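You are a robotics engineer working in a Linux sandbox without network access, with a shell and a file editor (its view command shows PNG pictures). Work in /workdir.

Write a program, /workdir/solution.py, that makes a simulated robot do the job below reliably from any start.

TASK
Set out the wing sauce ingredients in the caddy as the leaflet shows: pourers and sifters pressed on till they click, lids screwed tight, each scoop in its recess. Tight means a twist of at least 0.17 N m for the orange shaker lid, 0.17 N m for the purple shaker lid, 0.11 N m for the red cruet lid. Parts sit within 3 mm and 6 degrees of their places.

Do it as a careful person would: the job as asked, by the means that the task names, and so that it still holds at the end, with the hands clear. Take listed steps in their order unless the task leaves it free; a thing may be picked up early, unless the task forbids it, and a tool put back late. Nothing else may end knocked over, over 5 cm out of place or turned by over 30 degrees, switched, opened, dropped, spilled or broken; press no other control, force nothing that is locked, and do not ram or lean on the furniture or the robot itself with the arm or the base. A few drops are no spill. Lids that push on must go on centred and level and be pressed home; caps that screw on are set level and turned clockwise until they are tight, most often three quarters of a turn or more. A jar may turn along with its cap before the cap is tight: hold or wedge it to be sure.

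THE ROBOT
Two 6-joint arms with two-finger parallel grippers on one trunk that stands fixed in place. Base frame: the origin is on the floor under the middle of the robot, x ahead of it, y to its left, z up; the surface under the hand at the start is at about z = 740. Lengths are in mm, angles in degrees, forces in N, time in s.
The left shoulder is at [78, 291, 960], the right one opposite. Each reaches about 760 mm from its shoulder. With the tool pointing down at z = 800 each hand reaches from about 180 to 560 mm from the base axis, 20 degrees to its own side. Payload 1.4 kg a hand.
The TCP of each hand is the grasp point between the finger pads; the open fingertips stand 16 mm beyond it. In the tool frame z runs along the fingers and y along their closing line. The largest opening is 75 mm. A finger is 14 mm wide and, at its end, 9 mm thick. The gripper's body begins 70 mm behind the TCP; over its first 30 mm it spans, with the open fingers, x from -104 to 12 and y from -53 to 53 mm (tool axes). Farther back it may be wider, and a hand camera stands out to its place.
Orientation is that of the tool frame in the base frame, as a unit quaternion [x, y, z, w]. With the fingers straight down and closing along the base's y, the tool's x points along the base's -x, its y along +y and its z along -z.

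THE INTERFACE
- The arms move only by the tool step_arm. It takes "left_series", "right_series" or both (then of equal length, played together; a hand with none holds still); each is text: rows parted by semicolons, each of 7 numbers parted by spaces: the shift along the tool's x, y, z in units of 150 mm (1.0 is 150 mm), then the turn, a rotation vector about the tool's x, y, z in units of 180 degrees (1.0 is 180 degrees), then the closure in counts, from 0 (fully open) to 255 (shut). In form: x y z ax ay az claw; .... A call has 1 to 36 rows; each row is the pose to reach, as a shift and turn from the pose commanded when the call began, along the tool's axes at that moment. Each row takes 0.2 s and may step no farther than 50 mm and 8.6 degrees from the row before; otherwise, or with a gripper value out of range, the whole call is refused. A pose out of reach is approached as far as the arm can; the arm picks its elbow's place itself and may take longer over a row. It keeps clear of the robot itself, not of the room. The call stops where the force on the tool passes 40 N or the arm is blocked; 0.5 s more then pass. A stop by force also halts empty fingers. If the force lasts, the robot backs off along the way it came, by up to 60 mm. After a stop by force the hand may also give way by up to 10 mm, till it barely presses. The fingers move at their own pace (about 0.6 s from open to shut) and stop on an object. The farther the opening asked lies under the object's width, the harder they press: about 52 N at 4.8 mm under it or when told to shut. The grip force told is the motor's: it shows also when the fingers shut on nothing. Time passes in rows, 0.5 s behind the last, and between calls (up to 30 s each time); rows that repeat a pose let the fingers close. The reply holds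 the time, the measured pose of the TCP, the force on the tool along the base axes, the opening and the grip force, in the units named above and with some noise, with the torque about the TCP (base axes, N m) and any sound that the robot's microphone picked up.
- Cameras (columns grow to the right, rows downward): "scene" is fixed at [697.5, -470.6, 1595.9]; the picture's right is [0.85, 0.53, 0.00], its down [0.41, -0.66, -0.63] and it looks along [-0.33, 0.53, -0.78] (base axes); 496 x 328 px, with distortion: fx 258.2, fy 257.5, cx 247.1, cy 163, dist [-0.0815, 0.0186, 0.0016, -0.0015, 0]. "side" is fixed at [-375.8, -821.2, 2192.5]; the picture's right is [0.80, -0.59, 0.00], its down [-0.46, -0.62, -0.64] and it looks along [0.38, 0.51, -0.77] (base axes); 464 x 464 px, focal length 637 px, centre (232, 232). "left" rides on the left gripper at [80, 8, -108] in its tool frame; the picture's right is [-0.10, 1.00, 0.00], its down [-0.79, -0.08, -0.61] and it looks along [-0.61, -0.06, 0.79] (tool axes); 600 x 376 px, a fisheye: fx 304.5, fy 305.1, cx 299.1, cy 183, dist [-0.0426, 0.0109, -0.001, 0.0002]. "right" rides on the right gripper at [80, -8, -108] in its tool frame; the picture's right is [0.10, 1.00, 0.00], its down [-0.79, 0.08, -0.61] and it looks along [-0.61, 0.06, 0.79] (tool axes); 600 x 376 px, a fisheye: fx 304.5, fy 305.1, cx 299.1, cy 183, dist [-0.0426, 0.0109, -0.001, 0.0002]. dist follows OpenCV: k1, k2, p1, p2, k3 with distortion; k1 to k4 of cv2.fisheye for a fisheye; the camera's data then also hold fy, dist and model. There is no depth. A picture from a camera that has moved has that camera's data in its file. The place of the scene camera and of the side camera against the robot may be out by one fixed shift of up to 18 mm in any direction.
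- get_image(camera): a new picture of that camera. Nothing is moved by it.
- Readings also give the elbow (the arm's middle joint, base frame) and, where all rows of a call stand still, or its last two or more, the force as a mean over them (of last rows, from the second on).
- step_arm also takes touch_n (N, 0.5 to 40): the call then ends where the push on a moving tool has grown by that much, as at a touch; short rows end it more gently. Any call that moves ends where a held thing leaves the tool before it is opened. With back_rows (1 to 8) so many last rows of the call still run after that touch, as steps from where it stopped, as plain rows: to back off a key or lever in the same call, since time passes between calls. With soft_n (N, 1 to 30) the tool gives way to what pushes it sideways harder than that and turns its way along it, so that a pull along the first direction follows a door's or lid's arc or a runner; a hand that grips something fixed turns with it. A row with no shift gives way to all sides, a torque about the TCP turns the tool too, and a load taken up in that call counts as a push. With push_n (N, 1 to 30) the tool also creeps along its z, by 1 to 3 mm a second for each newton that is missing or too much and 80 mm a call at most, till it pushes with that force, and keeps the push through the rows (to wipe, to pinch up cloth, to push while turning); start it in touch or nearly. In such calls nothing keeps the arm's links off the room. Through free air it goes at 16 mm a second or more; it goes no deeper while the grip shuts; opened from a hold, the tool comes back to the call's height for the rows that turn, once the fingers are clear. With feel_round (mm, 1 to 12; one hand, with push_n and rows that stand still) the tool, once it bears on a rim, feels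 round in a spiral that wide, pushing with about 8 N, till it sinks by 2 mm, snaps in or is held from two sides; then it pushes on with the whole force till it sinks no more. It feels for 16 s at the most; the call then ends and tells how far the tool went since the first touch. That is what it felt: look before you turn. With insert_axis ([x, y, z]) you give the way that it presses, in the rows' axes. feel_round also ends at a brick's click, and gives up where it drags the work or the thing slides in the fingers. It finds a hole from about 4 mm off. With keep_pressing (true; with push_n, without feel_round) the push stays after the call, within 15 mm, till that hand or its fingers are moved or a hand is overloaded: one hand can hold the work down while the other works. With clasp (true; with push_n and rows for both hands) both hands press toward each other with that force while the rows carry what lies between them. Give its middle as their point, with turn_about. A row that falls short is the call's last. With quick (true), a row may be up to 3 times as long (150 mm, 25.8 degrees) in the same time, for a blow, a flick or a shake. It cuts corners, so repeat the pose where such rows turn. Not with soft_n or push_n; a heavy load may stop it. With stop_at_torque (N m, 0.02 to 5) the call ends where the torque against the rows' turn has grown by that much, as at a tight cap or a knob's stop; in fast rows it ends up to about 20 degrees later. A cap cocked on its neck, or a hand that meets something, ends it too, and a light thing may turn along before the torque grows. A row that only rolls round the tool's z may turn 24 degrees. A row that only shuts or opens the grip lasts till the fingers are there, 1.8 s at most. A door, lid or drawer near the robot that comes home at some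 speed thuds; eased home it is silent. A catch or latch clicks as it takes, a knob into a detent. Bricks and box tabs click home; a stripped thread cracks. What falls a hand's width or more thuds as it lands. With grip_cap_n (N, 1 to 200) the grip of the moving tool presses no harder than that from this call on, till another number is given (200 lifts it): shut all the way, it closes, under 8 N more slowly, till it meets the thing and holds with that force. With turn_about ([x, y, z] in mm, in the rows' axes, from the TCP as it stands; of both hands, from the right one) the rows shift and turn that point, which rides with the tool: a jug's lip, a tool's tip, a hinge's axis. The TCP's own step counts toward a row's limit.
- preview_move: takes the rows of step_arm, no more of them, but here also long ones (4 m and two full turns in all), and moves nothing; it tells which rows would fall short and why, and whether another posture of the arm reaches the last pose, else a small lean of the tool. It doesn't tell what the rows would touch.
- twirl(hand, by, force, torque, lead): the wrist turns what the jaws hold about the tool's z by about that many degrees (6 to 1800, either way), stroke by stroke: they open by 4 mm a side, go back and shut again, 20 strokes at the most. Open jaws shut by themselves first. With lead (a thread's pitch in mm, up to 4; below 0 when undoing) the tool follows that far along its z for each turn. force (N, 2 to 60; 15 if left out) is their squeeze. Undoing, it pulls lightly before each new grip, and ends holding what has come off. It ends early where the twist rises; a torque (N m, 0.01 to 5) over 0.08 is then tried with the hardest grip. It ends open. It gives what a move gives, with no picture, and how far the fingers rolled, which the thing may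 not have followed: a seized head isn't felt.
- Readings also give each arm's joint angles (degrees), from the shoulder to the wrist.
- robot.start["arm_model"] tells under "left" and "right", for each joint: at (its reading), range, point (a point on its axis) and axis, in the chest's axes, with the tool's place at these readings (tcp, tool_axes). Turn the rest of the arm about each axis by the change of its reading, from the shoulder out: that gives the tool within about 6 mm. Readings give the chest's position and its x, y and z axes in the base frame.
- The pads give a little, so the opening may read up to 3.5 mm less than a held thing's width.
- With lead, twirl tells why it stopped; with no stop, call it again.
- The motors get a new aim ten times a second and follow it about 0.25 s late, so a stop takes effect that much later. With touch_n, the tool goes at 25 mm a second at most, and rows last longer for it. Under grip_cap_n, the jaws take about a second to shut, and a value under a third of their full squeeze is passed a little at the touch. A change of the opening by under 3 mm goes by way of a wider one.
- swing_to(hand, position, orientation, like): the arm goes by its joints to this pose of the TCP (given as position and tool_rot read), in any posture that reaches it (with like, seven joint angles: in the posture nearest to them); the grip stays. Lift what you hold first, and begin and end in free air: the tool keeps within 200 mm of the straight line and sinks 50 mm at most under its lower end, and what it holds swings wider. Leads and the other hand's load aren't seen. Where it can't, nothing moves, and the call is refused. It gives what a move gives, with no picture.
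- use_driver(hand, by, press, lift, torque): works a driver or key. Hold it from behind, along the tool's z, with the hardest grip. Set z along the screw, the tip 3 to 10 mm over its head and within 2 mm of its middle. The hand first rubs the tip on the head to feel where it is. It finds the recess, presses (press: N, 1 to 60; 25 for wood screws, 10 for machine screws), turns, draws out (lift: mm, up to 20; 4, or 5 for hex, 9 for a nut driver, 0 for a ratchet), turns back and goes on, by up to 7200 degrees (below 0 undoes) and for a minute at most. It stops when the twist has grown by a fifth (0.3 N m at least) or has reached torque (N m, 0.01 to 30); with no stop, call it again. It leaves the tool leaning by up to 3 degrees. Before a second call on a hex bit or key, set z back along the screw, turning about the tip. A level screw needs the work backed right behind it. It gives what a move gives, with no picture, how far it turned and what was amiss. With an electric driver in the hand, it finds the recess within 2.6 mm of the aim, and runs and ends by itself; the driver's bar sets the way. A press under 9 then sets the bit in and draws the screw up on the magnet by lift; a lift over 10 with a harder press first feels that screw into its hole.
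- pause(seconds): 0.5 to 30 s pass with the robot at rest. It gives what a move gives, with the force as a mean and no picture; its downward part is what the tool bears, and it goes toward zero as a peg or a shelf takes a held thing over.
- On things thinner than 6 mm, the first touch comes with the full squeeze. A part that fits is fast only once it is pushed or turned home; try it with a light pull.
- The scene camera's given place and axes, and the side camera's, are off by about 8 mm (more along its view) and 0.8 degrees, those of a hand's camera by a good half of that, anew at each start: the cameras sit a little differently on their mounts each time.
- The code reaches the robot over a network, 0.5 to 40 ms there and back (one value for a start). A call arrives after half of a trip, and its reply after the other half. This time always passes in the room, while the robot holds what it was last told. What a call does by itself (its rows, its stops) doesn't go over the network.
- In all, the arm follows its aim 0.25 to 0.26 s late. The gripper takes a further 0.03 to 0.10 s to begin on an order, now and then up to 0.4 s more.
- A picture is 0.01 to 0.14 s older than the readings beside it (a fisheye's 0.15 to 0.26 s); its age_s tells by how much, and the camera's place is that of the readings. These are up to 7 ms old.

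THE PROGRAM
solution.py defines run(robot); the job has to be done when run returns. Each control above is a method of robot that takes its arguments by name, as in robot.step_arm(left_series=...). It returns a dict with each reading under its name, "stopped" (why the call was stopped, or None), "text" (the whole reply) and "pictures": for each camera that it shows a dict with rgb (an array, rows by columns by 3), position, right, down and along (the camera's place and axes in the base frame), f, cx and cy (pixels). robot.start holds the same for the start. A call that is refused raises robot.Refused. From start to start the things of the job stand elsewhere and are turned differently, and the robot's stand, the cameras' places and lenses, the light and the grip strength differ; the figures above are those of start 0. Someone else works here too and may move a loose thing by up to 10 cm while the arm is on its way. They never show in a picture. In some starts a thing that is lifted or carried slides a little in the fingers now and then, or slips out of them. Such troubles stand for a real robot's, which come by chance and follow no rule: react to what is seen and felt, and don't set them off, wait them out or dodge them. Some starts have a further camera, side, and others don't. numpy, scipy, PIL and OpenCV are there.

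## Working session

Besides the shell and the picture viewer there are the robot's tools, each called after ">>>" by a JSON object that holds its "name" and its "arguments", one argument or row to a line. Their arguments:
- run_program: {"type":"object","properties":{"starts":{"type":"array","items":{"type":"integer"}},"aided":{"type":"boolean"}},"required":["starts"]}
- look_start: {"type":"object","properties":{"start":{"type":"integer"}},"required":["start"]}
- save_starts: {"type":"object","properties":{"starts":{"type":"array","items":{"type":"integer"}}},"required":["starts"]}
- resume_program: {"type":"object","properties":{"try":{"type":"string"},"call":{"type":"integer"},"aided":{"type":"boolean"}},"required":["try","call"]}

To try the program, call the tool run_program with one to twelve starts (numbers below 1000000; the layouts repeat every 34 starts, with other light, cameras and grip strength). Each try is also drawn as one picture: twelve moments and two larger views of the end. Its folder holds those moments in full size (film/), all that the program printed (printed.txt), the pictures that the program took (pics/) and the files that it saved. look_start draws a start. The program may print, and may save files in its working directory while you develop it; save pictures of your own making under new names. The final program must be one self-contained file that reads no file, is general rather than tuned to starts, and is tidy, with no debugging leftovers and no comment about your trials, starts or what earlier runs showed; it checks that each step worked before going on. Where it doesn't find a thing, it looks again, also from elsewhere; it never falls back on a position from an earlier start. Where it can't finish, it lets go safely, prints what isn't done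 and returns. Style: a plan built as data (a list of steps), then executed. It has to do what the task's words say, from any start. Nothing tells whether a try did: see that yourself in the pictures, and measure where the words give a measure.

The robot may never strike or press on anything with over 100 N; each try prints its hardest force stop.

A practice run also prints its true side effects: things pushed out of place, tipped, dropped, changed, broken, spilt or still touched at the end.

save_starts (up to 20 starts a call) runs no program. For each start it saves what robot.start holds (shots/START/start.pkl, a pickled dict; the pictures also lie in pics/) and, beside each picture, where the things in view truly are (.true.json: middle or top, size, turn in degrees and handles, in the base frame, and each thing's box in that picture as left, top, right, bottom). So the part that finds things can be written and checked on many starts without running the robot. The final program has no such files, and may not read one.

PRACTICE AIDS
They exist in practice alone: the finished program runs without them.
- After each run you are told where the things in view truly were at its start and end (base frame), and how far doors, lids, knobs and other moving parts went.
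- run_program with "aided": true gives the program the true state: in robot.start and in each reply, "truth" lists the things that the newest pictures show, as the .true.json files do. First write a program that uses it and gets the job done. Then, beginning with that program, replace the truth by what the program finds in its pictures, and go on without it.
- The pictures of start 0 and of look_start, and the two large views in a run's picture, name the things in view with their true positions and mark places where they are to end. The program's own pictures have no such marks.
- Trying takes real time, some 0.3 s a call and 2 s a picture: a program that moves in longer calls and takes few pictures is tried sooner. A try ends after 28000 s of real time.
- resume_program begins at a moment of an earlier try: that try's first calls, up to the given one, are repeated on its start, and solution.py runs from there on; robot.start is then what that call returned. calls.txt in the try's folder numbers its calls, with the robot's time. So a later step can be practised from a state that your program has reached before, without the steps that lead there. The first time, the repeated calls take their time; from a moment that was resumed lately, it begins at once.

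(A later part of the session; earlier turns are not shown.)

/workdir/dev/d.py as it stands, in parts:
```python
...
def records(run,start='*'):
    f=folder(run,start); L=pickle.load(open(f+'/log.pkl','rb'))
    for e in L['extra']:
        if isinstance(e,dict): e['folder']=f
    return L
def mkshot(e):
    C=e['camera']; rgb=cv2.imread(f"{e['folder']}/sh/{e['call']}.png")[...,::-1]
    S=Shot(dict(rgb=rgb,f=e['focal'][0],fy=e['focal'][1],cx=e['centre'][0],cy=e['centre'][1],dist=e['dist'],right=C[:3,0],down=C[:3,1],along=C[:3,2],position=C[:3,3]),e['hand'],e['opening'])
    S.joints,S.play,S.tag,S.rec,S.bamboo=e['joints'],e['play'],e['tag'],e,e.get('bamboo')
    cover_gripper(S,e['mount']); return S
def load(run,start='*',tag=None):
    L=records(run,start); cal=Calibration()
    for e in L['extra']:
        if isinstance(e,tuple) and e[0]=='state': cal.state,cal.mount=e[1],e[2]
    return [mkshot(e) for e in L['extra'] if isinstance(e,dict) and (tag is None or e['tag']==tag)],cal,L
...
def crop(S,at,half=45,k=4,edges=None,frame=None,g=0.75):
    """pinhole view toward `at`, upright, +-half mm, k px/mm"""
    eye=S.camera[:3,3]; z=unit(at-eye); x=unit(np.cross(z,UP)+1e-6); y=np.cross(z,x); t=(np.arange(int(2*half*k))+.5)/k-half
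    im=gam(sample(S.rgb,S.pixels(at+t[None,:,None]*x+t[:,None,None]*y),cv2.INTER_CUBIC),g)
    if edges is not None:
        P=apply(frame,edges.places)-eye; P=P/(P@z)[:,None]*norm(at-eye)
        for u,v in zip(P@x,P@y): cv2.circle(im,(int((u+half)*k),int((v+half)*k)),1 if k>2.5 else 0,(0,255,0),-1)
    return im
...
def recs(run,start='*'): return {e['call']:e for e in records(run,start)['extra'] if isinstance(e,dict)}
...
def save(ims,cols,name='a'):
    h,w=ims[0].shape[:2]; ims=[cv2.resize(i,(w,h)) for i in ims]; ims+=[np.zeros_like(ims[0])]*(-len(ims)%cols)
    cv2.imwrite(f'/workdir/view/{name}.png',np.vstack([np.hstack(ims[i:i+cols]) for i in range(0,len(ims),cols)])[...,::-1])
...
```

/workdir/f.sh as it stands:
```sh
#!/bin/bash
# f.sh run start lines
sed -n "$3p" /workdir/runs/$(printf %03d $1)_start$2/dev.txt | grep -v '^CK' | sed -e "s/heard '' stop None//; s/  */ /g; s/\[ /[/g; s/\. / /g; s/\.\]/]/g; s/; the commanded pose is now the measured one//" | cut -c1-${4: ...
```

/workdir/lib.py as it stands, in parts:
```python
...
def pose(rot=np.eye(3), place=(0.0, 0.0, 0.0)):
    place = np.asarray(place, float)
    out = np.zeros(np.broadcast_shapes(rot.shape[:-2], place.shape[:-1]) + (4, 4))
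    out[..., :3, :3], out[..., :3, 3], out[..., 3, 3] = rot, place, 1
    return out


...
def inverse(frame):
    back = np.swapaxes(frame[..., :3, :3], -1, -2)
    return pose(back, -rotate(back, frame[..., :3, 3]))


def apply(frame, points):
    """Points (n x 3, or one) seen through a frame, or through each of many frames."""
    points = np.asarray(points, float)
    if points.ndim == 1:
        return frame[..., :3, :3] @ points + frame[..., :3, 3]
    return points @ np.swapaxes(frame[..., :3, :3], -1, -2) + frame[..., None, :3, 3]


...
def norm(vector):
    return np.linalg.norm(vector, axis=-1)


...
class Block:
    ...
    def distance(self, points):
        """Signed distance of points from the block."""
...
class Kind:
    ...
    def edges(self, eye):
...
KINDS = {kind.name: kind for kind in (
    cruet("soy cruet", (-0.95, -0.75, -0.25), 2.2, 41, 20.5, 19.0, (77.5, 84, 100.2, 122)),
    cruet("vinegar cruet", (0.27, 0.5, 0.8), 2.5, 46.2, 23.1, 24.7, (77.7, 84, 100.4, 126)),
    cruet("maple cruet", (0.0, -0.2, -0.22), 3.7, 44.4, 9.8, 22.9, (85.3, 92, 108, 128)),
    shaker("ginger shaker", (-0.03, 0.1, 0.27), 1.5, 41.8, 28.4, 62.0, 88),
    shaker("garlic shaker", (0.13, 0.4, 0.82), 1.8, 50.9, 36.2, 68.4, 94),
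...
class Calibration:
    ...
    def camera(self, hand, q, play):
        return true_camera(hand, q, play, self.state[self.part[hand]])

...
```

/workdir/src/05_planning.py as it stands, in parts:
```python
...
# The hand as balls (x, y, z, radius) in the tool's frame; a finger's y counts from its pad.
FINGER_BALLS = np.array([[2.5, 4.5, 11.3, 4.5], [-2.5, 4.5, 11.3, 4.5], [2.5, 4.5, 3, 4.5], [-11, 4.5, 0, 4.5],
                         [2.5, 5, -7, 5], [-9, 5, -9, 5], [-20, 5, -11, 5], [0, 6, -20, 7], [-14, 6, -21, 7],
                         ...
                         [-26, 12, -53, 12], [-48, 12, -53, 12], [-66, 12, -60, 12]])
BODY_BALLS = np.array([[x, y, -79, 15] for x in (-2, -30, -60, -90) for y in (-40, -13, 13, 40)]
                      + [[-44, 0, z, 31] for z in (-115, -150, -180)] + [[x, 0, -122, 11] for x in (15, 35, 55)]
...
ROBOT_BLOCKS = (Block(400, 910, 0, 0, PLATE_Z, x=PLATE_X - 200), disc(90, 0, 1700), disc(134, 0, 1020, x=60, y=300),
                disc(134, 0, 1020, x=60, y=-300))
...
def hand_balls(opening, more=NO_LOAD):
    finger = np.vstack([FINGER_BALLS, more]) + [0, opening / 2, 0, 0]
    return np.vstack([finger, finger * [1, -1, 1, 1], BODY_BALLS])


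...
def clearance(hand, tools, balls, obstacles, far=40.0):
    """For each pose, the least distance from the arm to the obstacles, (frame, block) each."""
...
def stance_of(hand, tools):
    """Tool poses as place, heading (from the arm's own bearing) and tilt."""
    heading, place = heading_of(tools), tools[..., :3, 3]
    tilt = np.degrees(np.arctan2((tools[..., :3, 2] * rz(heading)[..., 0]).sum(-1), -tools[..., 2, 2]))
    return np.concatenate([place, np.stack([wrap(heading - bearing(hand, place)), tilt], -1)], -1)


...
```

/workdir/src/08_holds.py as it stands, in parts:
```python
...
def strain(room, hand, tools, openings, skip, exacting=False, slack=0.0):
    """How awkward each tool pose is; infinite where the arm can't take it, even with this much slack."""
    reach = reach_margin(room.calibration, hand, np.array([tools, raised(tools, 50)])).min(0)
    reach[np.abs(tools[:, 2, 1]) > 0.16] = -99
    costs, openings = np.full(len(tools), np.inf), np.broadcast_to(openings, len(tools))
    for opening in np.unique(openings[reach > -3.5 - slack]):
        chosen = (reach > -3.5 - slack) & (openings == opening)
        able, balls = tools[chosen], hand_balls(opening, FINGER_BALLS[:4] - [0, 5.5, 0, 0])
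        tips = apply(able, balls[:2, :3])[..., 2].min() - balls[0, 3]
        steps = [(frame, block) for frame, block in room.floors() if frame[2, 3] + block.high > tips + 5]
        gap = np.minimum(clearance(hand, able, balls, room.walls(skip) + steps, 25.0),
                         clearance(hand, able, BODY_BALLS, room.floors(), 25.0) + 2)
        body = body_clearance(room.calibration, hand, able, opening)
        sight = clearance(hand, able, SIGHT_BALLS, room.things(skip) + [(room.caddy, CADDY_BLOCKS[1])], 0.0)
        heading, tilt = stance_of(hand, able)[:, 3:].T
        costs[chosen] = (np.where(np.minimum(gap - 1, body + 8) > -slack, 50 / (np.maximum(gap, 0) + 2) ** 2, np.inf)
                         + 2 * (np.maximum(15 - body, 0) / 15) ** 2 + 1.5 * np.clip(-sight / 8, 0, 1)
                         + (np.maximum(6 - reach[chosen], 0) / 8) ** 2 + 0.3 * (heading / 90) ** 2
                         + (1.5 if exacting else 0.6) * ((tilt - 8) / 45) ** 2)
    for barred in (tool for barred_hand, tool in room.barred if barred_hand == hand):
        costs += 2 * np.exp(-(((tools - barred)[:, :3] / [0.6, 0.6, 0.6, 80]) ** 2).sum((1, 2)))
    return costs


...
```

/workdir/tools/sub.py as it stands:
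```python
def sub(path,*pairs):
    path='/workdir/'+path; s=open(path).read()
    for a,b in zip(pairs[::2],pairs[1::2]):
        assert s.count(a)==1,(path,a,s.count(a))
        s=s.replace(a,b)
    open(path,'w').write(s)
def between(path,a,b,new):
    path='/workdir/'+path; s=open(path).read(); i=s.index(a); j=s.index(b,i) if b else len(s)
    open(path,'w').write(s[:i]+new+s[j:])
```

>>> {"name": "run_program", "arguments": {
  "starts": [46,48],
  "aided": true
}}

```text
start 46: the program ran to its end; ended at 697 s after 412 calls; force stops 0; side effects: none; picture: runs/035_start46/film.png
truly, at the start (base frame, mm): bamboo caddy middle [413.0, 46.0, 757.0], turned -9.0 degrees; soy cruet middle [446.0, 370.0, 805.0], turned 48.0 degrees; vinegar cruet middle [434.0, 243.0, 807.0], turned 125.0 degrees; ginger shaker middle [368.0, 334.0, 788.0], turned -87.0 degrees; garlic shaker middle [372.0, 482.0, 787.0], turned 150.0 degrees; maple cruet middle [526.0, 244.0, 808.0], turned -88.0 degrees; half tablespoon scoop middle [337.0, -223.0, 752.0], turned -90.0 degrees; half teaspoon scoop middle [361.0, -344.0, 752.0], turned 101.0 degrees; teaspoon scoop middle [259.0, -284.0, 752.0], turned -101.0 degrees; tablespoon scoop middle [433.0, -472.0, 750.0], turned 90.0 degrees; blue pourer middle [261.0, -462.0, 754.0], turned -55.0 degrees; beige pourer middle [547.0, -449.0, 754.0], turned 94.0 degrees; yellow sifter middle [445.0, -240.0, 749.0], turned -66.0 degrees; orange shaker lid middle [616.0, -252.0, 750.0], turned -120.0 degrees; white sifter middle [556.0, -146.0, 745.0], turned 5.0 degrees; purple shaker lid middle [611.0, -410.0, 750.0], turned 9.0 degrees
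truly, at the end (base frame, mm): bamboo caddy middle [413.0, 46.0, 757.0], turned -9.0 degrees; soy cruet middle [300.0, 137.0, 811.0], turned 2.0 degrees; vinegar cruet middle [434.0, 243.0, 807.0], turned 125.0 degrees; ginger shaker middle [368.0, 334.0, 788.0], turned -87.0 degrees; garlic shaker middle [372.0, 482.0, 787.0], turned 150.0 degrees; maple cruet middle [526.0, 244.0, 808.0], turned -88.0 degrees; half tablespoon scoop middle [337.0, -223.0, 752.0], turned -90.0 degrees; half teaspoon scoop middle [361.0, -344.0, 752.0], turned 101.0 degrees; teaspoon scoop middle [259.0, -284.0, 752.0], turned -101.0 degrees; tablespoon scoop middle [433.0, -472.0, 750.0], turned 90.0 degrees; blue pourer middle [300.0, 137.0, 876.0], turned 74.0 degrees; beige pourer middle [547.0, -449.0, 754.0], turned 94.0 degrees; yellow sifter middle [445.0, -240.0, 749.0], turned -66.0 degrees; orange shaker lid middle [616.0, -252.0, 750.0], turned -120.0 degrees; white sifter middle [556.0, -146.0, 745.0], turned 5.0 degrees; purple shaker lid middle [611.0, -410.0, 750.0], turned 9.0 degrees
.9 d [ 0.1  0.2 -0.  -0.  -0.   0.1]
[-42.   0.  12.] 8 lip at [-15.6   0.2  12.5] d [5. 1.] F [-1.  0. -0.]
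[-53.   0.   3.] 4 lip at [-39.6  -1.3   3.5] d [ 2. -0.] F [-1.  1. -0.]
[-66.   0.  -8.] 7 lip at [-40.6  -1.2  -8.2] d [ 2. -0.] F [-1.  0. -0.]
[-80.   0. -20.] 6 lip at [-59.6  -0.4 -20.5] d [ 2. -0.] F [-1.  0.  0.]
[-95.   0. -32.] 9 lip at [-64.7  -0.1 -32.4] d [ 4. -0.] F [-1.  0.  0.]
[-110.    0.  -45.] 7 lip at [-88.3   0.7 -44.1] d [4. 1.] F [-1.  0. -0.]
[-42.   9.  12.] 8 lip at [-13.2  11.3  13.2] d [2. 2.] F [-1. -0. -0.]
[-53.   9.   3.] 5 lip at [-40.    8.3   2.1] d [5. 1.] F [-1.  0. -0.]
[-66.   9.  -8.] 7 lip at [-41.5  10.2  -8.5] d [2. 1.] F [-1.  0. -0.]
[-80.   9. -20.] 6 lip at [-60.2   9.5 -21. ] d [3. 1.] F [-1.  0. -0.]
[-95.   9. -32.] 9 lip at [-65.9  10.  -32.3] d [6. 1.] F [-1.  0.  0.]
[-110.    9.  -45.] 7 lip at [-88.8   9.  -45.1] d [5. 1.] F [-1.  0. -0.]
[-42.  18.  12.] 15 lip at [18.3 18.8 12.3] d [0. 0.] F [-1.  0. -0.]
[-53.  18.   3.] 11 lip at [-14.7  19.1   2.7] d [4. 2.] F [-1.  0. -0.]
[-66.  18.  -8.] 14 lip at [-15.2  18.5  -8.2] d [3. 1.] F [-1.  0. -0.]
[-80.  18. -20.] 6 lip at [-59.4  18.7 -20.3] d [2. 1.] F [-1.  0. -0.]
[-95.  18. -32.] 8 lip at [-65.5  18.8 -31.4] d [2. 1.] F [-1.  0. -0.]
[-110.   18.  -45.] 7 lip at [-88.2  18.7 -45.4] d [5. 1.] F [-1.  1.  0.]
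[ 0. 28.  8.] 4 lip at [-0.1 16.3  7.8] d [0. 2.] F [ 0. -1.  0.]
[  0.  32. -10.] 4 lip at [ -0.6  22.3 -10.7] d [-1.  5.] F [-0. -0. -0.]
[  0.  38. -30.] 3 lip at [  0.7  30.3 -30.9] d [-1.  5.] F [ 1. -1.  0.]
[  0.  42. -50.] 3 lip at [  0.2  36.8 -49.4] d [0. 4.] F [ 1. -1.  0.]
[-20.  31.  -5.] 5 lip at [-20.1  16.7  -5.3] d [0. 3.] F [ 0. -0.  0.]
[-20.  36. -25.] 4 lip at [-20.4  24.1 -26.3] d [0. 2.] F [ 0. -1.  0.]
[-20.  42. -50.] 3 lip at [-21.   36.  -50.3] d [0. 5.] F [ 0. -1.  0.]
[-40.  35. -20.] 4 lip at [-40.5  24.3 -19.4] d [0. 4.] F [ 1. -1.  0.]
[-40.  39. -35.] 3 lip at [-39.7  30.3 -35.2] d [0. 2.] F [ 1. -1.  0.]
[-40.  42. -50.] 3 lip at [-39.1  35.9 -50. ] d [0. 4.] F [ 0. -1.  0.]
[-60.  39. -35.] 4 lip at [-59.   30.  -34.3] d [0. 5.] F [ 1. -1. -0.]
[-60.  42. -50.] 3 lip at [-60.4  35.8 -49.2] d [0. 3.] F [ 0. -1.  0.]
[-80.  42. -50.] 3 lip at [-81.3  34.7 -50. ] d [1. 3.] F [ 0. -1.  0.]
[28.  7.  5.] 5 lip at [12.6  7.6  5.5] d [-3. -1.] F [ 1. -0.  1.]
[ 28.   7. -15.] 4 lip at [ 20.1   7.  -15. ] d [-6. -1.] F [ 1. -0.  1.]
[ 28.   7. -40.] 2 lip at [ 27.7   7.3 -40.6] d [-5. -1.] F [ 1. -0.  0.]

start 48: the program ran to its end; ended at 761 s after 444 calls; force stops 0; side effects: none; picture: runs/035_start48/film.png
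truly, at the start (base frame, mm): bamboo caddy middle [400.0, 60.0, 757.0], turned -90.0 degrees; soy cruet middle [517.0, 555.0, 801.0], turned 171.0 degrees; vinegar cruet middle [389.0, 522.0, 803.0], turned -14.0 degrees; ginger shaker middle [400.0, 428.0, 788.0], turned -82.0 degrees; garlic shaker middle [698.0, 372.0, 787.0], turned 116.0 degrees; maple cruet middle [471.0, 350.0, 808.0], turned 53.0 degrees; half tablespoon scoop middle [337.0, -173.0, 752.0], turned -90.0 degrees; half teaspoon scoop middle [358.0, -388.0, 751.0], turned -173.0 degrees; teaspoon scoop middle [336.0, -227.0, 752.0], turned -90.0 degrees; tablespoon scoop middle [339.0, -283.0, 754.0], turned -90.0 degrees; blue pourer middle [405.0, -399.0, 754.0], turned -162.0 degrees; beige pourer middle [248.0, -70.0, 754.0], turned -159.0 degrees; yellow sifter middle [482.0, -353.0, 749.0], turned 148.0 degrees; orange shaker lid middle [272.0, -347.0, 754.0], turned 132.0 degrees; white sifter middle [614.0, -337.0, 745.0], turned 57.0 degrees; purple shaker lid middle [616.0, -239.0, 750.0], turned 175.0 degrees
truly, at the end (base frame, mm): bamboo caddy middle [400.0, 60.0, 757.0], turned -90.0 degrees; soy cruet middle [474.0, 186.0, 811.0], turned 124.0 degrees; vinegar cruet middle [389.0, 522.0, 803.0], turned -14.0 degrees; ginger shaker middle [400.0, 428.0, 788.0], turned -82.0 degrees; garlic shaker middle [698.0, 372.0, 787.0], turned 116.0 degrees; maple cruet middle [471.0, 350.0, 808.0], turned 53.0 degrees; half tablespoon scoop middle [337.0, -173.0, 752.0], turned -90.0 degrees; half teaspoon scoop middle [358.0, -388.0, 751.0], turned -173.0 degrees; teaspoon scoop middle [336.0, -227.0, 752.0], turned -90.0 degrees; tablespoon scoop middle [339.0, -283.0, 754.0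], turned -90.0 degrees; blue pourer middle [474.0, 186.0, 876.0], turned -10.0 degrees; beige pourer middle [248.0, -70.0, 754.0], turned -159.0 degrees; yellow sifter middle [482.0, -353.0, 749.0], turned 148.0 degrees; orange shaker lid middle [272.0, -347.0, 754.0], turned 132.0 degrees; white sifter middle [614.0, -337.0, 745.0], turned 57.0 degrees; purple shaker lid middle [616.0, -239.0, 750.0], turned 175.0 degrees
1  0.9 -0.3 -0.3  0.1]
[-42.   0.  12.] 7 lip at [-15.9  -0.3  13.3] d [ 0. -2.] F [-1.  1. -0.]
[-53.   0.   3.] 5 lip at [-37.2  -3.    3.8] d [-1. -4.] F [-0.  0. -0.]
[-66.   0.  -8.] 8 lip at [-40.   -2.4  -7.8] d [-1. -4.] F [-1.  1. -0.]
[-80.   0. -20.] 6 lip at [-58.9  -1.4 -19.6] d [ 0. -2.] F [-1.  1. -0.]
[-95.   0. -32.] 8 lip at [-65.3  -1.  -31.5] d [ 0. -3.] F [-0.  0. -0.]
[-110.    0.  -45.] 6 lip at [-88.1  -0.8 -44.3] d [ 0. -2.] F [-1.  1. -0.]
[-42.   9.  12.] 8 lip at [-16.    8.7  13.2] d [ 0. -4.] F [-1.  1. -0.]
[-53.   9.   3.] 4 lip at [-41.1   8.7   4.2] d [ 0. -3.] F [-1.  1. -0.]
[-66.   9.  -8.] 7 lip at [-42.4   8.4  -6.8] d [ 0. -4.] F [-1.  1. -0.]
[-80.   9. -20.] 6 lip at [-60.9   8.7 -19.2] d [ 0. -4.] F [-1.  1. -0.]
[-95.   9. -32.] 8 lip at [-66.4   8.2 -31. ] d [ 0. -3.] F [-1.  1.  0.]
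[-110.    9.  -45.] 6 lip at [-89.7   8.4 -45.1] d [ 0. -3.] F [-1.  1.  0.]
[-42.  18.  12.] 15 lip at [17.5 17.5 12.9] d [0. 0.] F [-1.  0. -0.]
[-53.  18.   3.] 15 lip at [ 7.4 18.4  3.3] d [0. 0.] F [-1.  1. -0.]
[-66.  18.  -8.] 13 lip at [-18.1  19.8  -6.9] d [ 2. -3.] F [-1.  1. -0.]
[-80.  18. -20.] 6 lip at [-60.5  17.2 -19.5] d [ 0. -3.] F [-1.  0. -0.]
[-95.  18. -32.] 8 lip at [-65.9  16.8 -31.7] d [ 0. -2.] F [0. 0. 1.]
[-110.   18.  -45.] 6 lip at [-89.7  18.5 -44.8] d [ 1. -2.] F [-0.  0.  0.]
[ 0. 28.  8.] 4 lip at [-1.1 18.1  8.4] d [ 4. -1.] F [-2.  1. -0.]
[  0.  32. -10.] 3 lip at [-0.7 24.2 -9.9] d [2. 0.] F [-1.  0. -0.]
[  0.  38. -30.] 2 lip at [ -1.   32.1 -30. ] d [2. 0.] F [-1.  0. -0.]
[  0.  42. -50.] 2 lip at [ -0.   38.3 -50. ] d [3. 0.] F [-1.  0.  0.]
[-20.  31.  -5.] 4 lip at [-21.6  19.9  -3.5] d [ 3. -1.] F [-2.  0. -0.]
[-20.  36. -25.] 3 lip at [-20.7  27.5 -23.7] d [2. 0.] F [-1. -0.  1.]
[-20.  42. -50.] 2 lip at [-21.1  37.8 -49.5] d [ 2. -1.] F [-1.  0. -0.]
[-40.  35. -20.] 3 lip at [-40.  27. -19.] d [3. 0.] F [-1.  0. -0.]
[-40.  39. -35.] 3 lip at [-40.2  32.8 -34.7] d [4. 0.] F [-1.  0. -0.]
[-40.  42. -50.] 2 lip at [-39.7  38.6 -49.8] d [3. 0.] F [-1.  0. -0.]
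[-60.  39. -35.] 3 lip at [-61.   32.4 -34.2] d [4. 0.] F [-1.  0. -0.]
[-60.  42. -50.] 2 lip at [-60.4  38.  -49.2] d [ 2. -1.] F [-1. -0.  0.]
[-80.  42. -50.] 2 lip at [-80.4  38.3 -48.9] d [3. 0.] F [-1.  0. -0.]
[28.  7.  5.] 5 lip at [11.8  6.9  5. ] d [-0.  2.] F [ 1. -1.  0.]
[ 28.   7. -15.] 4 lip at [ 18.9   6.8 -15. ] d [-0.  6.] F [ 1. -1.  0.]
[ 28.   7. -40.] 2 lip at [ 27.    8.2 -40.5] d [1. 5.] F [ 1. -1.  0.]
```

```bash
cd /workdir
cp -r src dev/old/src_034; grep -n "PLATE_X\b.*=\|PLATE_Z.*=" src/*.py | head -3; grep -n "FINGER_BALLS" src/*.py; PYTHONPATH=$PYTHONPATH:/workdir/tools python3 - <<'E'
from sub import *
between('src/05_planning.py','FINGER_BALLS = np','BODY_BALLS = np','''TIP_BALLS = np.array([[x, 4.5, z, 4.5] for z in (11.3, 4) for x in (2.5, -4)])
FINGER_BALLS = np.vstack([TIP_BALLS] + [[[x, y, z, radius] for x in xs] for xs, y, z, radius in (
    ((-31.5,), 2.5, 3, 2.5), ((-31.5, -23, -14), 9.5, 3, 2.5), ((-28, -17), 5.7, -1, 5.7), ((-28, -13, 1.5), 6, -9, 6),
    ((-49.5, -38, 2.5), 4, -20.5, 4), ((-49.5, -37, -24, -11, 2.5), 15, -20.5, 4.5),
    ((-76, -62, 1.5), 5, -37, 5), ((-76, -60, -45, -30, -14, 1.5), 20, -37, 5.5), ((-86, -66, -45, -24, -4), 13, -55, 12))])
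''')
sub('src/08_holds.py','FINGER_BALLS[:4] - [0, 5.5, 0, 0]','TIP_BALLS - [0, 5.5, 0, 0]')
E
sed -n 1,14p src/05_planning.py
cat > /tmp/b.py <<'E'
import re,os
out=pickle.load(open('/tmp/contacts.pkl','rb'))
print(np.array([(norm(P[:,None]-hand_balls(op)[:,:3])-hand_balls(op)[:,3]).min() for P,op in out]).round(0))
for run,st in [(34,s) for s in (38,39,40,42,44,46,47,48,49,50)]+[(33,35),(33,43)]+[(32,s) for s in (35,36,37,41,43,45,53,60)]:
    L=records(run,st)
    for c,e in enumerate(L['log']):
        for k in e[2]:
            if 'hand out' in k:
                hand=k.split()[0]; r=e[2]; T=pose(Rotation.from_quat(r[hand+'_tool_rot']).as_matrix(),r[hand+'_position']); op=r[hand+'_width']; B=hand_balls(op)
                P=apply(T,B[:,:3]); D=np.array([b.distance(P)-B[:,3] for b in ROBOT_BLOCKS]); i,j=np.unravel_index(D.argmin(),D.shape)
                print(run,st,c,hand,stance_of(hand,T).round(0),'op',op,'gap %.1f'%D.min(),'blk',i,B[j].round(0),P[j].round(0),'all %.1f'%clearance(hand,T,B,[(pose(),b) for b in ROBOT_BLOCKS]),str(r[k])[:70])
E
./py < /tmp/b.py
```

```text
src/00_geometry.py:23:PLATE_X, PLATE_Z = 166.0, 865.0
src/05_planning.py:12:ROBOT_BLOCKS = (Block(400, 910, 0, 0, PLATE_Z, x=PLATE_X - 200), disc(90, 0, 1700), disc(134, 0, 1020, x=60, y=300),
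src/05_planning.py:4:FINGER_BALLS = np.array([[2.5, 4.5, 11.3, 4.5], [-2.5, 4.5, 11.3, 4.5], [2.5, 4.5, 3, 4.5], [-11, 4.5, 0, 4.5],
src/05_planning.py:18:    finger = np.vstack([FINGER_BALLS, more]) + [0, opening / 2, 0, 0]
src/08_holds.py:63:        able, balls = tools[chosen], hand_balls(opening, FINGER_BALLS[:4] - [0, 5.5, 0, 0])
# ---------------------------------------------------------------------------- planning

# The hand as balls (x, y, z, radius) in the tool's frame; a finger's y counts from its pad.
TIP_BALLS = np.array([[x, 4.5, z, 4.5] for z in (11.3, 4) for x in (2.5, -4)])
FINGER_BALLS = np.vstack([TIP_BALLS] + [[[x, y, z, radius] for x in xs] for xs, y, z, radius in (
    ((-31.5,), 2.5, 3, 2.5), ((-31.5, -23, -14), 9.5, 3, 2.5), ((-28, -17), 5.7, -1, 5.7), ((-28, -13, 1.5), 6, -9, 6),
    ((-49.5, -38, 2.5), 4, -20.5, 4), ((-49.5, -37, -24, -11, 2.5), 15, -20.5, 4.5),
    ((-76, -62, 1.5), 5, -37, 5), ((-76, -60, -45, -30, -14, 1.5), 20, -37, 5.5), ((-86, -66, -45, -24, -4), 13, -55, 12))])
BODY_BALLS = np.array([[x, y, -79, 15] for x in (-2, -30, -60, -90) for y in (-40, -13, 13, 40)]
                      + [[-44, 0, z, 31] for z in (-115, -150, -180)] + [[x, 0, -122, 11] for x in (15, 35, 55)]
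                      + [[87, 0, -118, 24]])
NO_LOAD = np.zeros((0, 4))
ROBOT_BLOCKS = (Block(400, 910, 0, 0, PLATE_Z, x=PLATE_X - 200), disc(90, 0, 1700), disc(134, 0, 1020, x=60, y=300),
                disc(134, 0, 1020, x=60, y=-300))
[ 1.  1. -2. -2. -2. -2. -2. -2. -3. -4. -2.  5.  5.  5.  6.  6.  2.  4.  0.  1. -0.  4.  3.  3.  3.  4.  3.  3.  4.  3.  3.  1. -0.  0.  3.  4.  3.  2.  2.  1.  2. -0.
 -2. -1. -1. -1. -0. -0. -1. -1.  1.  1.  0. -0.  2.  2. 28.]
34 44 226 right [189.  90. 854.  93.  43.] op 51.0 gap -1.1 blk 0 [-17.  31.  -1.   6.] [170.  64. 867.] all -1.1 row 3 (row 3: the arm would meet the robot's body; short by 4.0 mm and
34 44 230 left [188.  93. 876.  75. -20.] op 50.8 gap 2.7 blk 0 [ 2. 30. 11.  4.] [173. 119. 865.] all 2.7 row 16 (row 16: the arm would meet the robot's body; short by 4.0 mm a
34 44 235 left [182.  86. 873.  38.   0.] op 50.8 gap -2.5 blk 0 [  2. -30.  11.   4.] [168.  58. 863.] all -2.5 row 1 (row 1: the arm would meet the robot's body; short by 5.0 mm and
34 49 801 right [ 233. -208.  812.   66.   20.] op 24.2 gap 16.4 blk 0 [ -2.  40. -79.  15.] [ 190. -235.  885.] all 16.4 row 8 (row 8: the arm would meet the robot's body; short by 14.0 mm an
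32 35 665 right [ 581. -181.  920.   47.   33.] op 35.8 gap 343.8 blk 0 [  87.    0. -118.   24.] [ 518. -303.  971.] all 40.0 row 1 (row 1: the arm can't take that pose from this posture; short by
32 43 1065 right [418.  52. 974. -92.  40.] op 24.2 gap 185.3 blk 0 [  87.    0. -118.   24.] [ 316.  151. 1011.] all 40.0 row 5 (row 5: joint 4 at its end (1 is at the shoulder); short by 6.0 
32 45 290 right [ 205. -321.  831.   50.  -20.] op 35.9 gap 14.9 blk 0 [ 2. 22. 11.  4.] [ 185. -309.  822.] all 14.9 row 17 (row 17: the arm would meet the robot's body; short by 4.0 mm a
```

```bash
cd /workdir && ./f.sh 34 38 228,232 150; ./f.sh 34 38 334,425 130 | grep -vE "caddy|MOVED|tap off"; ./f.sh 34 38 480,500 130| grep -vE "caddy"
```

```text
432 take orange right
433 !! MOVED hTB [52 -8 0] to [563.0, -260.0, 748.0] yaw 79.0 79.0 tilt 0 0
436 caddy --
436 see orange ok sup 0.92 seen 1.00 ch [-0.7 1.9 2.5 -0 -0.1 -0 ] lean 0.1 err [-0.5 1.3 2.5]

786 take hTB right
790 see hTB NO sup 0.41 seen 0.64 ch [0 0 0 0 0 0] lean 0.1 err [-7.5 -48.4 0 ]
790 see hts NO sup 0.45 seen 0.67 ch [0 0 0 0 0 0] lean 0.1 err [57.4 43.4 -4 ]
790 see TB NO sup 0.45 seen 1.00 ch [0 0 0 0 0 0] lean 0.1 err [111.4 43.4 -4.5]
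790 see ts NO sup 0.38 seen 0.68 ch [0 0 0 0 0 0] lean 0.1 err [167.4 43.4 -4 ]
half tablespoon scoop: it is not where it was
800 take hTB right
803 see hTB ok sup 0.71 seen 0.57 ch [0.2 0.4 0.5 -0.6 -0.3 -1.1] lean 0.8 err [-0.6 1.8 0.5]
803 see hts ok sup 0.66 seen 0.64 ch [0.1 -3.2 -0 0.9 -0 -0.1] lean 0.3 err [64.8 96.7 -3.5]
803 see TB ok sup 0.81 seen 0.52 ch [-1.4 4.1 -3.2 -3.7 0.1 1 ] lean 4.5 err [118.8 89.3 -7.3]
803 see ts ok sup 0.67 seen 0.62 ch [-0.6 -3.5 -0 1 0 0.5] lean 0.3 err [175.5 96.8 -3.5]
half tablespoon scoop: it is not where it was
813 take hTB left
817 see hTB ok sup 0.65 seen 0.83 ch [-1.9 -0.3 -1.6 0.6 -1.8 3.5] lean 3.2 err [-116.3 -88.2 2.4]
817 see hts ok sup 0.65 seen 0.88 ch [-1 -2.1 -0.8 -3.7 0.4 0.7] lean 2.0 err [-52.5 1.5 -2.5]
817 see ts ok sup 0.58 seen 0.86 ch [-0 0.2 -0.1 -0.1 -0.1 0.1] lean 3.2 err [58.5 3.8 -1.6]
817 see TB ok sup 0.66 seen 0.78 ch [-1.1 -0.1 -0.4 -0.2 -0.1 0.9] lean 3.1 err [1.4 3.5 -2.5]
817 see TB NO sup 0.00 seen 0.00 ch [0 0 0 0 0 0] lean 4.5 err [117.9 89.3 -6.1]
823 see hTB ok sup 0.52 seen 0.89 ch [-0.5 -0.9 0.8 -0.5 0 -0.1] lean 2.8 err [-116.9 -89.1 3.2]
826 closed off [-0.3 0.3 -0.8] opening 12.7 / 13.0 F [-1 1.3 0.1]
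828 see hTB ok sup 0.60 seen 0.31 ch [0.1 -0.1 1 -0.5 -0.2 0.2] lean 2.7 err [-117.5 -89.4 4.4]
829 taken stance [346 -130 797 55 12] open 12.7 in hand [-72.7 -0.1 35.3] F [-0.1 -0.2 -0.4] true [461.9 71.3 0 ] yaw 169 tilt 0
832 see hTB ok sup 0.58 seen 0.33 ch [0.1 2.5 3.7 5 -0.1 -0.1] lean 4.9 err [-526.8 -69.5 56.9]
835 see hTB ok sup 0.56 seen 0.34 ch [-0.1 0.7 -0.6 0.2 -0 0 ] lean 0.4 err [-525.6 -73 29.1]
835 approach off [0.2 0 16.1 0.4 -0.2 0 ] push -0.2 [5 6] true [461.9 71.3 0 ] yaw 169 tilt 0
840 descend off [-0.2 1.9 5.6 0.5 0.2 0.1] push 3.4 true [461.9 71.3 0 ] yaw 169 tilt 0
840 STIR (4.5, 2)
848 descend off [0.4 0.6 0.8 0.2 -0.1 0 ] push 2.3 true [461.9 71.3 0 ] yaw 169 tilt 0
850 let_go off [0.2 0.7 0.7 -0 -0.1 0 ] push 0.1 true [461.9 71.3 0 ] yaw 169 tilt 0
853 see hTB ok sup 0.63 seen 0.79 ch [3.5 0.4 0.3 -0 0.1 1.2] lean 0.1 err [-522.3 -72.7 13.3]
853 check_seat hTB 5.4
853 left 5.4 true [461.9 71.3 0 ] yaw 169 tilt 0 seat [-63.9 -1.8 13 ]
half tablespoon scoop: it does not sit right
854 take hTB left
857 see hTB ok sup 0.55 seen 0.73 ch [1.9 -4.6 -2.7 -3.8 -0.7 -1.3] lean 3.8 err [-520.3 -77.3 10.6]
857 see TB ok sup 0.57 seen 0.80 ch [-0 8.8 2.7 -0 -0.5 0.1] lean 4.0 err [2.2 8.4 -5.8]
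857 see hts ok sup 0.60 seen 0.76 ch [-0.1 0.5 0.2 -0.5 -0.1 0.1] lean 4.3 err [-455.5 14.9 6.8]
857 see ts ok sup 0.62 seen 0.78 ch [-0.2 4.1 1 -0.7 -0.2 0.1] lean 4.6 err [-345.6 18.6 7.3]
half tablespoon scoop: it is not where it was
half tablespoon scoop: no hand can bring it there
868 STEP set_in half tablespoon scoop False 82 calls cpu 42
868 take hts left
871 see hts ok sup 0.67 seen 1.00 ch [-0.3 -0.4 -0.2 -0 -0.5 -0.3] lean 0.5 err [0.7 2.2 -0.2]
871 see TB NO sup 0.47 seen 0.90 ch [0 0 0 0 0 0] lean 0.5 err [458.4 -12.8 -14.7]
871 see ts ok sup 0.55 seen 1.00 ch [1.6 -1.7 -1.1 -1 -0.2 -1.2] lean 1.0 err [112.2 0.5 -1.3]
875 see hts ok sup 0.61 seen 1.00 ch [-0.8 -0.2 0.1 -0.1 -0.3 -0 ] lean 0.7 err [-0.2 2 -0.1]
880 closed off [0.9 -0.3 0.5] opening 12.5 / 13.0 F [-0.4 1.4 0.3]
882 see hts ok sup 0.64 seen 0.43 ch [-0.2 0 -0.2 0.1 -0 0.1] lean 0.8 err [-0.4 2 0.1]
883 taken stance [344 -183 800 60 37] open 12.5 in hand [-49.3 0.1 68.4] F [0.2 0.1 -0.4] true [395 -21.5 36 ] yaw 0 tilt 0
886 see hts ok sup 0.66 seen 0.42 ch [0 -0 0.1 -0.1 -0 0 ] lean 0.3 err [0.8 2.6 -0.2]
889 see hts ok sup 0.65 seen 0.43 ch [-0.1 -0 0.1 -0 -0 0 ] lean 0.2 err [0.2 2 -0.9]
889 approach off [0.1 0.3 16.1 -0.2 -0 -0.3] push 0.3 [16 37] true [-3 -3.5 30 ] yaw 0 tilt 1
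893 descend off [0.6 2.3 0.4 0.9 -0.3 0 ] push 8.6 true [-2 -1.5 14 ] yaw 0 tilt 1
895 let_go off [0.8 1.4 1.6 0.5 -0.2 -0 ] push -0.6 true [-3 -3.5 13 ] yaw 0 tilt 0
898 see hts ok sup 0.68 seen 0.90 ch [1 -0.1 0 0 0 -0.8] lean 0.0 err [1.1 1.6 0 ]
898 check_seat hts 1.0
898 left 1.0 true [-3 -3.5 13 ] yaw 0 tilt 0 seat [-2.9 -1.8 13 ]
898 STEP set_in half teaspoon scoop True 30 calls cpu 9
898 take ts left
901 see ts ok sup 0.66 seen 0.80 ch [-0.6 -3.9 -3.3 -0.4 -1 0.2] lean 5.0 err [-346.2 14.7 11 ]
901 see TB ok sup 0.72 seen 0.74 ch [-0.1 2.8 0.5 0.4 -0.2 0.1] lean 4.6 err [1.3 2.5 -3.3]
teaspoon scoop: it is not where it was
911 take ts left
914 see ts ok sup 0.73 seen 0.73 ch [-4.3 -0.3 0.7 -0.2 0 -0.2] lean 0.2 err [-0.1 1.2 0.7]
914 see TB ok sup 0.58 seen 0.78 ch [1.1 0.1 0.2 0 0 -0.8] lean 0.2 err [348.7 -13.7 -13.6]
920 see ts ok sup 0.61 seen 0.89 ch [0.4 -0.1 -0.1 0.3 0.2 -0 ] lean 0.2 err [0.4 1 0.6]

982 see TB ok sup 0.68 seen 0.84 ch [0.2 -0.6 -0.1 0 0 -0.8] lean 0.0 err [-0.4 2.1 -0.6]
982 check_seat TB 1.2
982 take hTB left
985 see hTB NO sup 0.31 seen 0.76 ch [0 0 0 0 0 0] lean 2.1 err [-524.6 -75.6 9.8]
half tablespoon scoop: it is not where it was
1041 take hTB right
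1044 see hTB ok sup 0.79 seen 1.00 ch [1.2 1.1 1.9 -0.1 0.1 -0.1] lean 0.5 err [0.3 1 1.9]
1049 see hTB ok sup 0.68 seen 1.00 ch [-0 0.1 1 0.2 0.1 -0 ] lean 0.7 err [0.3 0.9 2.9]
1052 closed off [1.1 -0 -0.5] opening 11.7 / 13.0 F [1.3 0.1 1 ]
1054 see hTB ok sup 0.66 seen 0.68 ch [-0.8 -0.3 0.1 -0.1 -0.1 0.2] lean 0.7 err [0.7 1 3.1]
1055 taken stance [563 -257 798 -15 9] open 11.7 in hand [51.6 -0.7 14.4] F [-0.7 0.3 -0.4] true [461.6 70.1 32 ] yaw 170 tilt 0
1058 see hTB ok sup 0.63 seen 0.71 ch [0.3 0.6 -0.1 0 -0 -0.2] lean 0.4 err [1.7 0.8 0.6]
1061 see hTB ok sup 0.57 seen 0.67 ch [0.4 -0.5 0.2 -0 0.1 0.1] lean 0.1 err [2.4 0.7 0.4]
1061 approach off [-0.8 -0.4 10.4 0.1 0.1 0.2] push -0.0 [61 10] true [360.4 -66.8 14 ] yaw -87 tilt 1
1064 descend off [-1.1 -0.4 0.8 -0.1 0.3 -0.1] push 3.5 true [360.5 -66.5 4 ] yaw -88 tilt 0
```

```bash
cd /workdir && ./py <<'E'
R=recs(34,38); ims=[]
for c in (803,817,901):
    e=R[c]; ns=[f[0] for f in e['fits'] if 'scoop' in f[0]][:4]
    S=mkshot(e)
    for k,n in enumerate(['half tablespoon scoop','tablespoon scoop'] if c<900 else ['teaspoon scoop','tablespoon scoop']):
        f=[x for x in e['fits'] if x[0]==n][0]; F=S.camera@f[1]; K=KINDS[n]
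        if k==0: at=apply(F,[0,-35,8]); ims.append(crop(S,at,70,2.6,None,None,.6))
        b=crop(S,at,70,2.6,K.edges(inverse(f[1])[:3,3]),F,.6); cv2.putText(b,f"{c} {n[:8]} {f[2]:.2f}",(4,14),0,.5,(255,255,0),1); ims.append(b)
save(ims,3)
E
sed -n '/^def locate/,/^def sweep/p' src/01_vision.py
```

```text
def locate(shot, model, frame, sigma, hidden=None):
    """Fits a model, expected at frame (camera's frame) within sigma, to the edges in a picture.

    sigma holds six deviations (shift and turn in the model's axes) or their covariance. model
    gives its edges as seen from an eye; hidden tells which points (camera's frame) are covered.
    """
    covariance = np.diag(np.square(sigma)) if np.ndim(sigma) == 1 else sigma
    prior, root, expected = np.linalg.inv(covariance), np.linalg.cholesky(covariance), frame

    def in_view(at):
        edges = model(inverse(at)[:3, 3])
        points = apply(at, edges.places)
        clear = sample(shot.clear, shot.project(points), cv2.INTER_NEAREST) > 0
        if hidden is not None:
            clear &= ~hidden(points)
        return edges[clear], edges.weight[clear].sum() / max(edges.weight.sum(), 1e-9)

    for stage, reach in enumerate((None, 2.5, 2.0, 1.5, 1.5)):
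        edges, seen = in_view(frame)
        if len(edges) < 10:
            return Fit(expected, np.zeros((6, 6)), 0.0, 0.0, 0.0)
        if reach is None:
            frame = frame @ from_twist(search(shot, edges, frame, root, np.random.default_rng(stage)))
            continue
        uv, normal, motion = edge_pixels(shot, edges, frame)
        slope = np.einsum("nd,ndk->nk", normal, motion)
        offset, strength = nearest_edges(shot, uv, normal, edges.step, reach)
        trust = strength / (strength + EDGE_STRENGTH)
        away, change = twist(inverse(expected) @ frame), np.zeros(6)
        for scale in (reach / 2, 0.7, 0.5, 0.5):
            weight = 2.0 * edges.weight * trust ** 2 / (1 + ((offset - slope @ change) / scale) ** 2)
            information = slope.T @ (slope * weight[:, None])
            change = np.linalg.solve(information + prior, slope.T @ (weight * offset) - prior @ away)
        frame = frame @ from_twist(change)
    agrees = np.minimum(2 * trust, 1) * np.exp(-0.5 * ((offset - slope @ change) / 0.8) ** 2)
    away = twist(inverse(expected) @ frame)
    return Fit(frame, information, float(agrees @ edges.weight / edges.weight.sum()), float(seen),
               float(np.sqrt(away @ prior @ away)))


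class Grid:
    """A level raster over the table; its rows go with x, its columns with y."""

    def __init__(self, low, high, pitch):
        self.low, self.pitch = np.array(low, float), pitch
        self.shape = tuple(next_fast_len(int(size)) * 4 for size in np.ceil((high - self.low) / pitch / 4))
        self.xy = self.low + pitch * np.stack(np.indices(self.shape), -1)

    def view(self, shot, height):
        """The picture as it lies on the plane at this height, and where it shows that plane."""
        coarse = self.xy[::4, ::4] + 1.5 * self.pitch
        uv = shot.pixels(np.concatenate([coarse, np.full(coarse.shape[:2] + (1,), height)], -1))
        uv = cv2.resize(uv.astype(np.float32), self.shape[::-1])
        return cv2.remap(shot.rgb, uv, None, cv2.INTER_LINEAR), cv2.remap(shot.clear, uv, None, cv2.INTER_NEAREST)

    def peaks(self, score, apart, count):
        """Cells of the highest scores, each the best within some distance."""
        size = 2 * int(apart / self.pitch) + 1
        cells = np.argwhere((score >= cv2.dilate(score, np.ones((size, size), np.uint8))) & (score > 0))
        return [tuple(cell) for cell in cells[np.argsort(-score[tuple(cells.T)])[:count]]]


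def edge_field(colours, clear, blur):
    """Edges as complex numbers: twice their direction, and a size that saturates."""
    soft, total = cv2.GaussianBlur(colours, (0, 0), 0.7), np.ones((1, 3))
    level = cv2.GaussianBlur(cv2.transform(colours, total / 3), (0, 0), 2) + 25
    down, across = cv2.Sobel(soft, cv2.CV_32F, 0, 1), cv2.Sobel(soft, cv2.CV_32F, 1, 0)
    real, imaginary = cv2.transform(down * down - across * across, total), cv2.transform(2 * down * across, total)
    scale = cv2.erode(clear, np.ones((5, 5), np.uint8)) / (np.hypot(real, imaginary) + (8 * EDGE_STRENGTH * level) ** 2)
    return cv2.GaussianBlur(real * scale, (0, 0), blur) + 1j * cv2.GaussianBlur(imaginary * scale, (0, 0), blur)


def sweep(shot, edges, grid, height, yaws, blur, count, favour=1.0):
```

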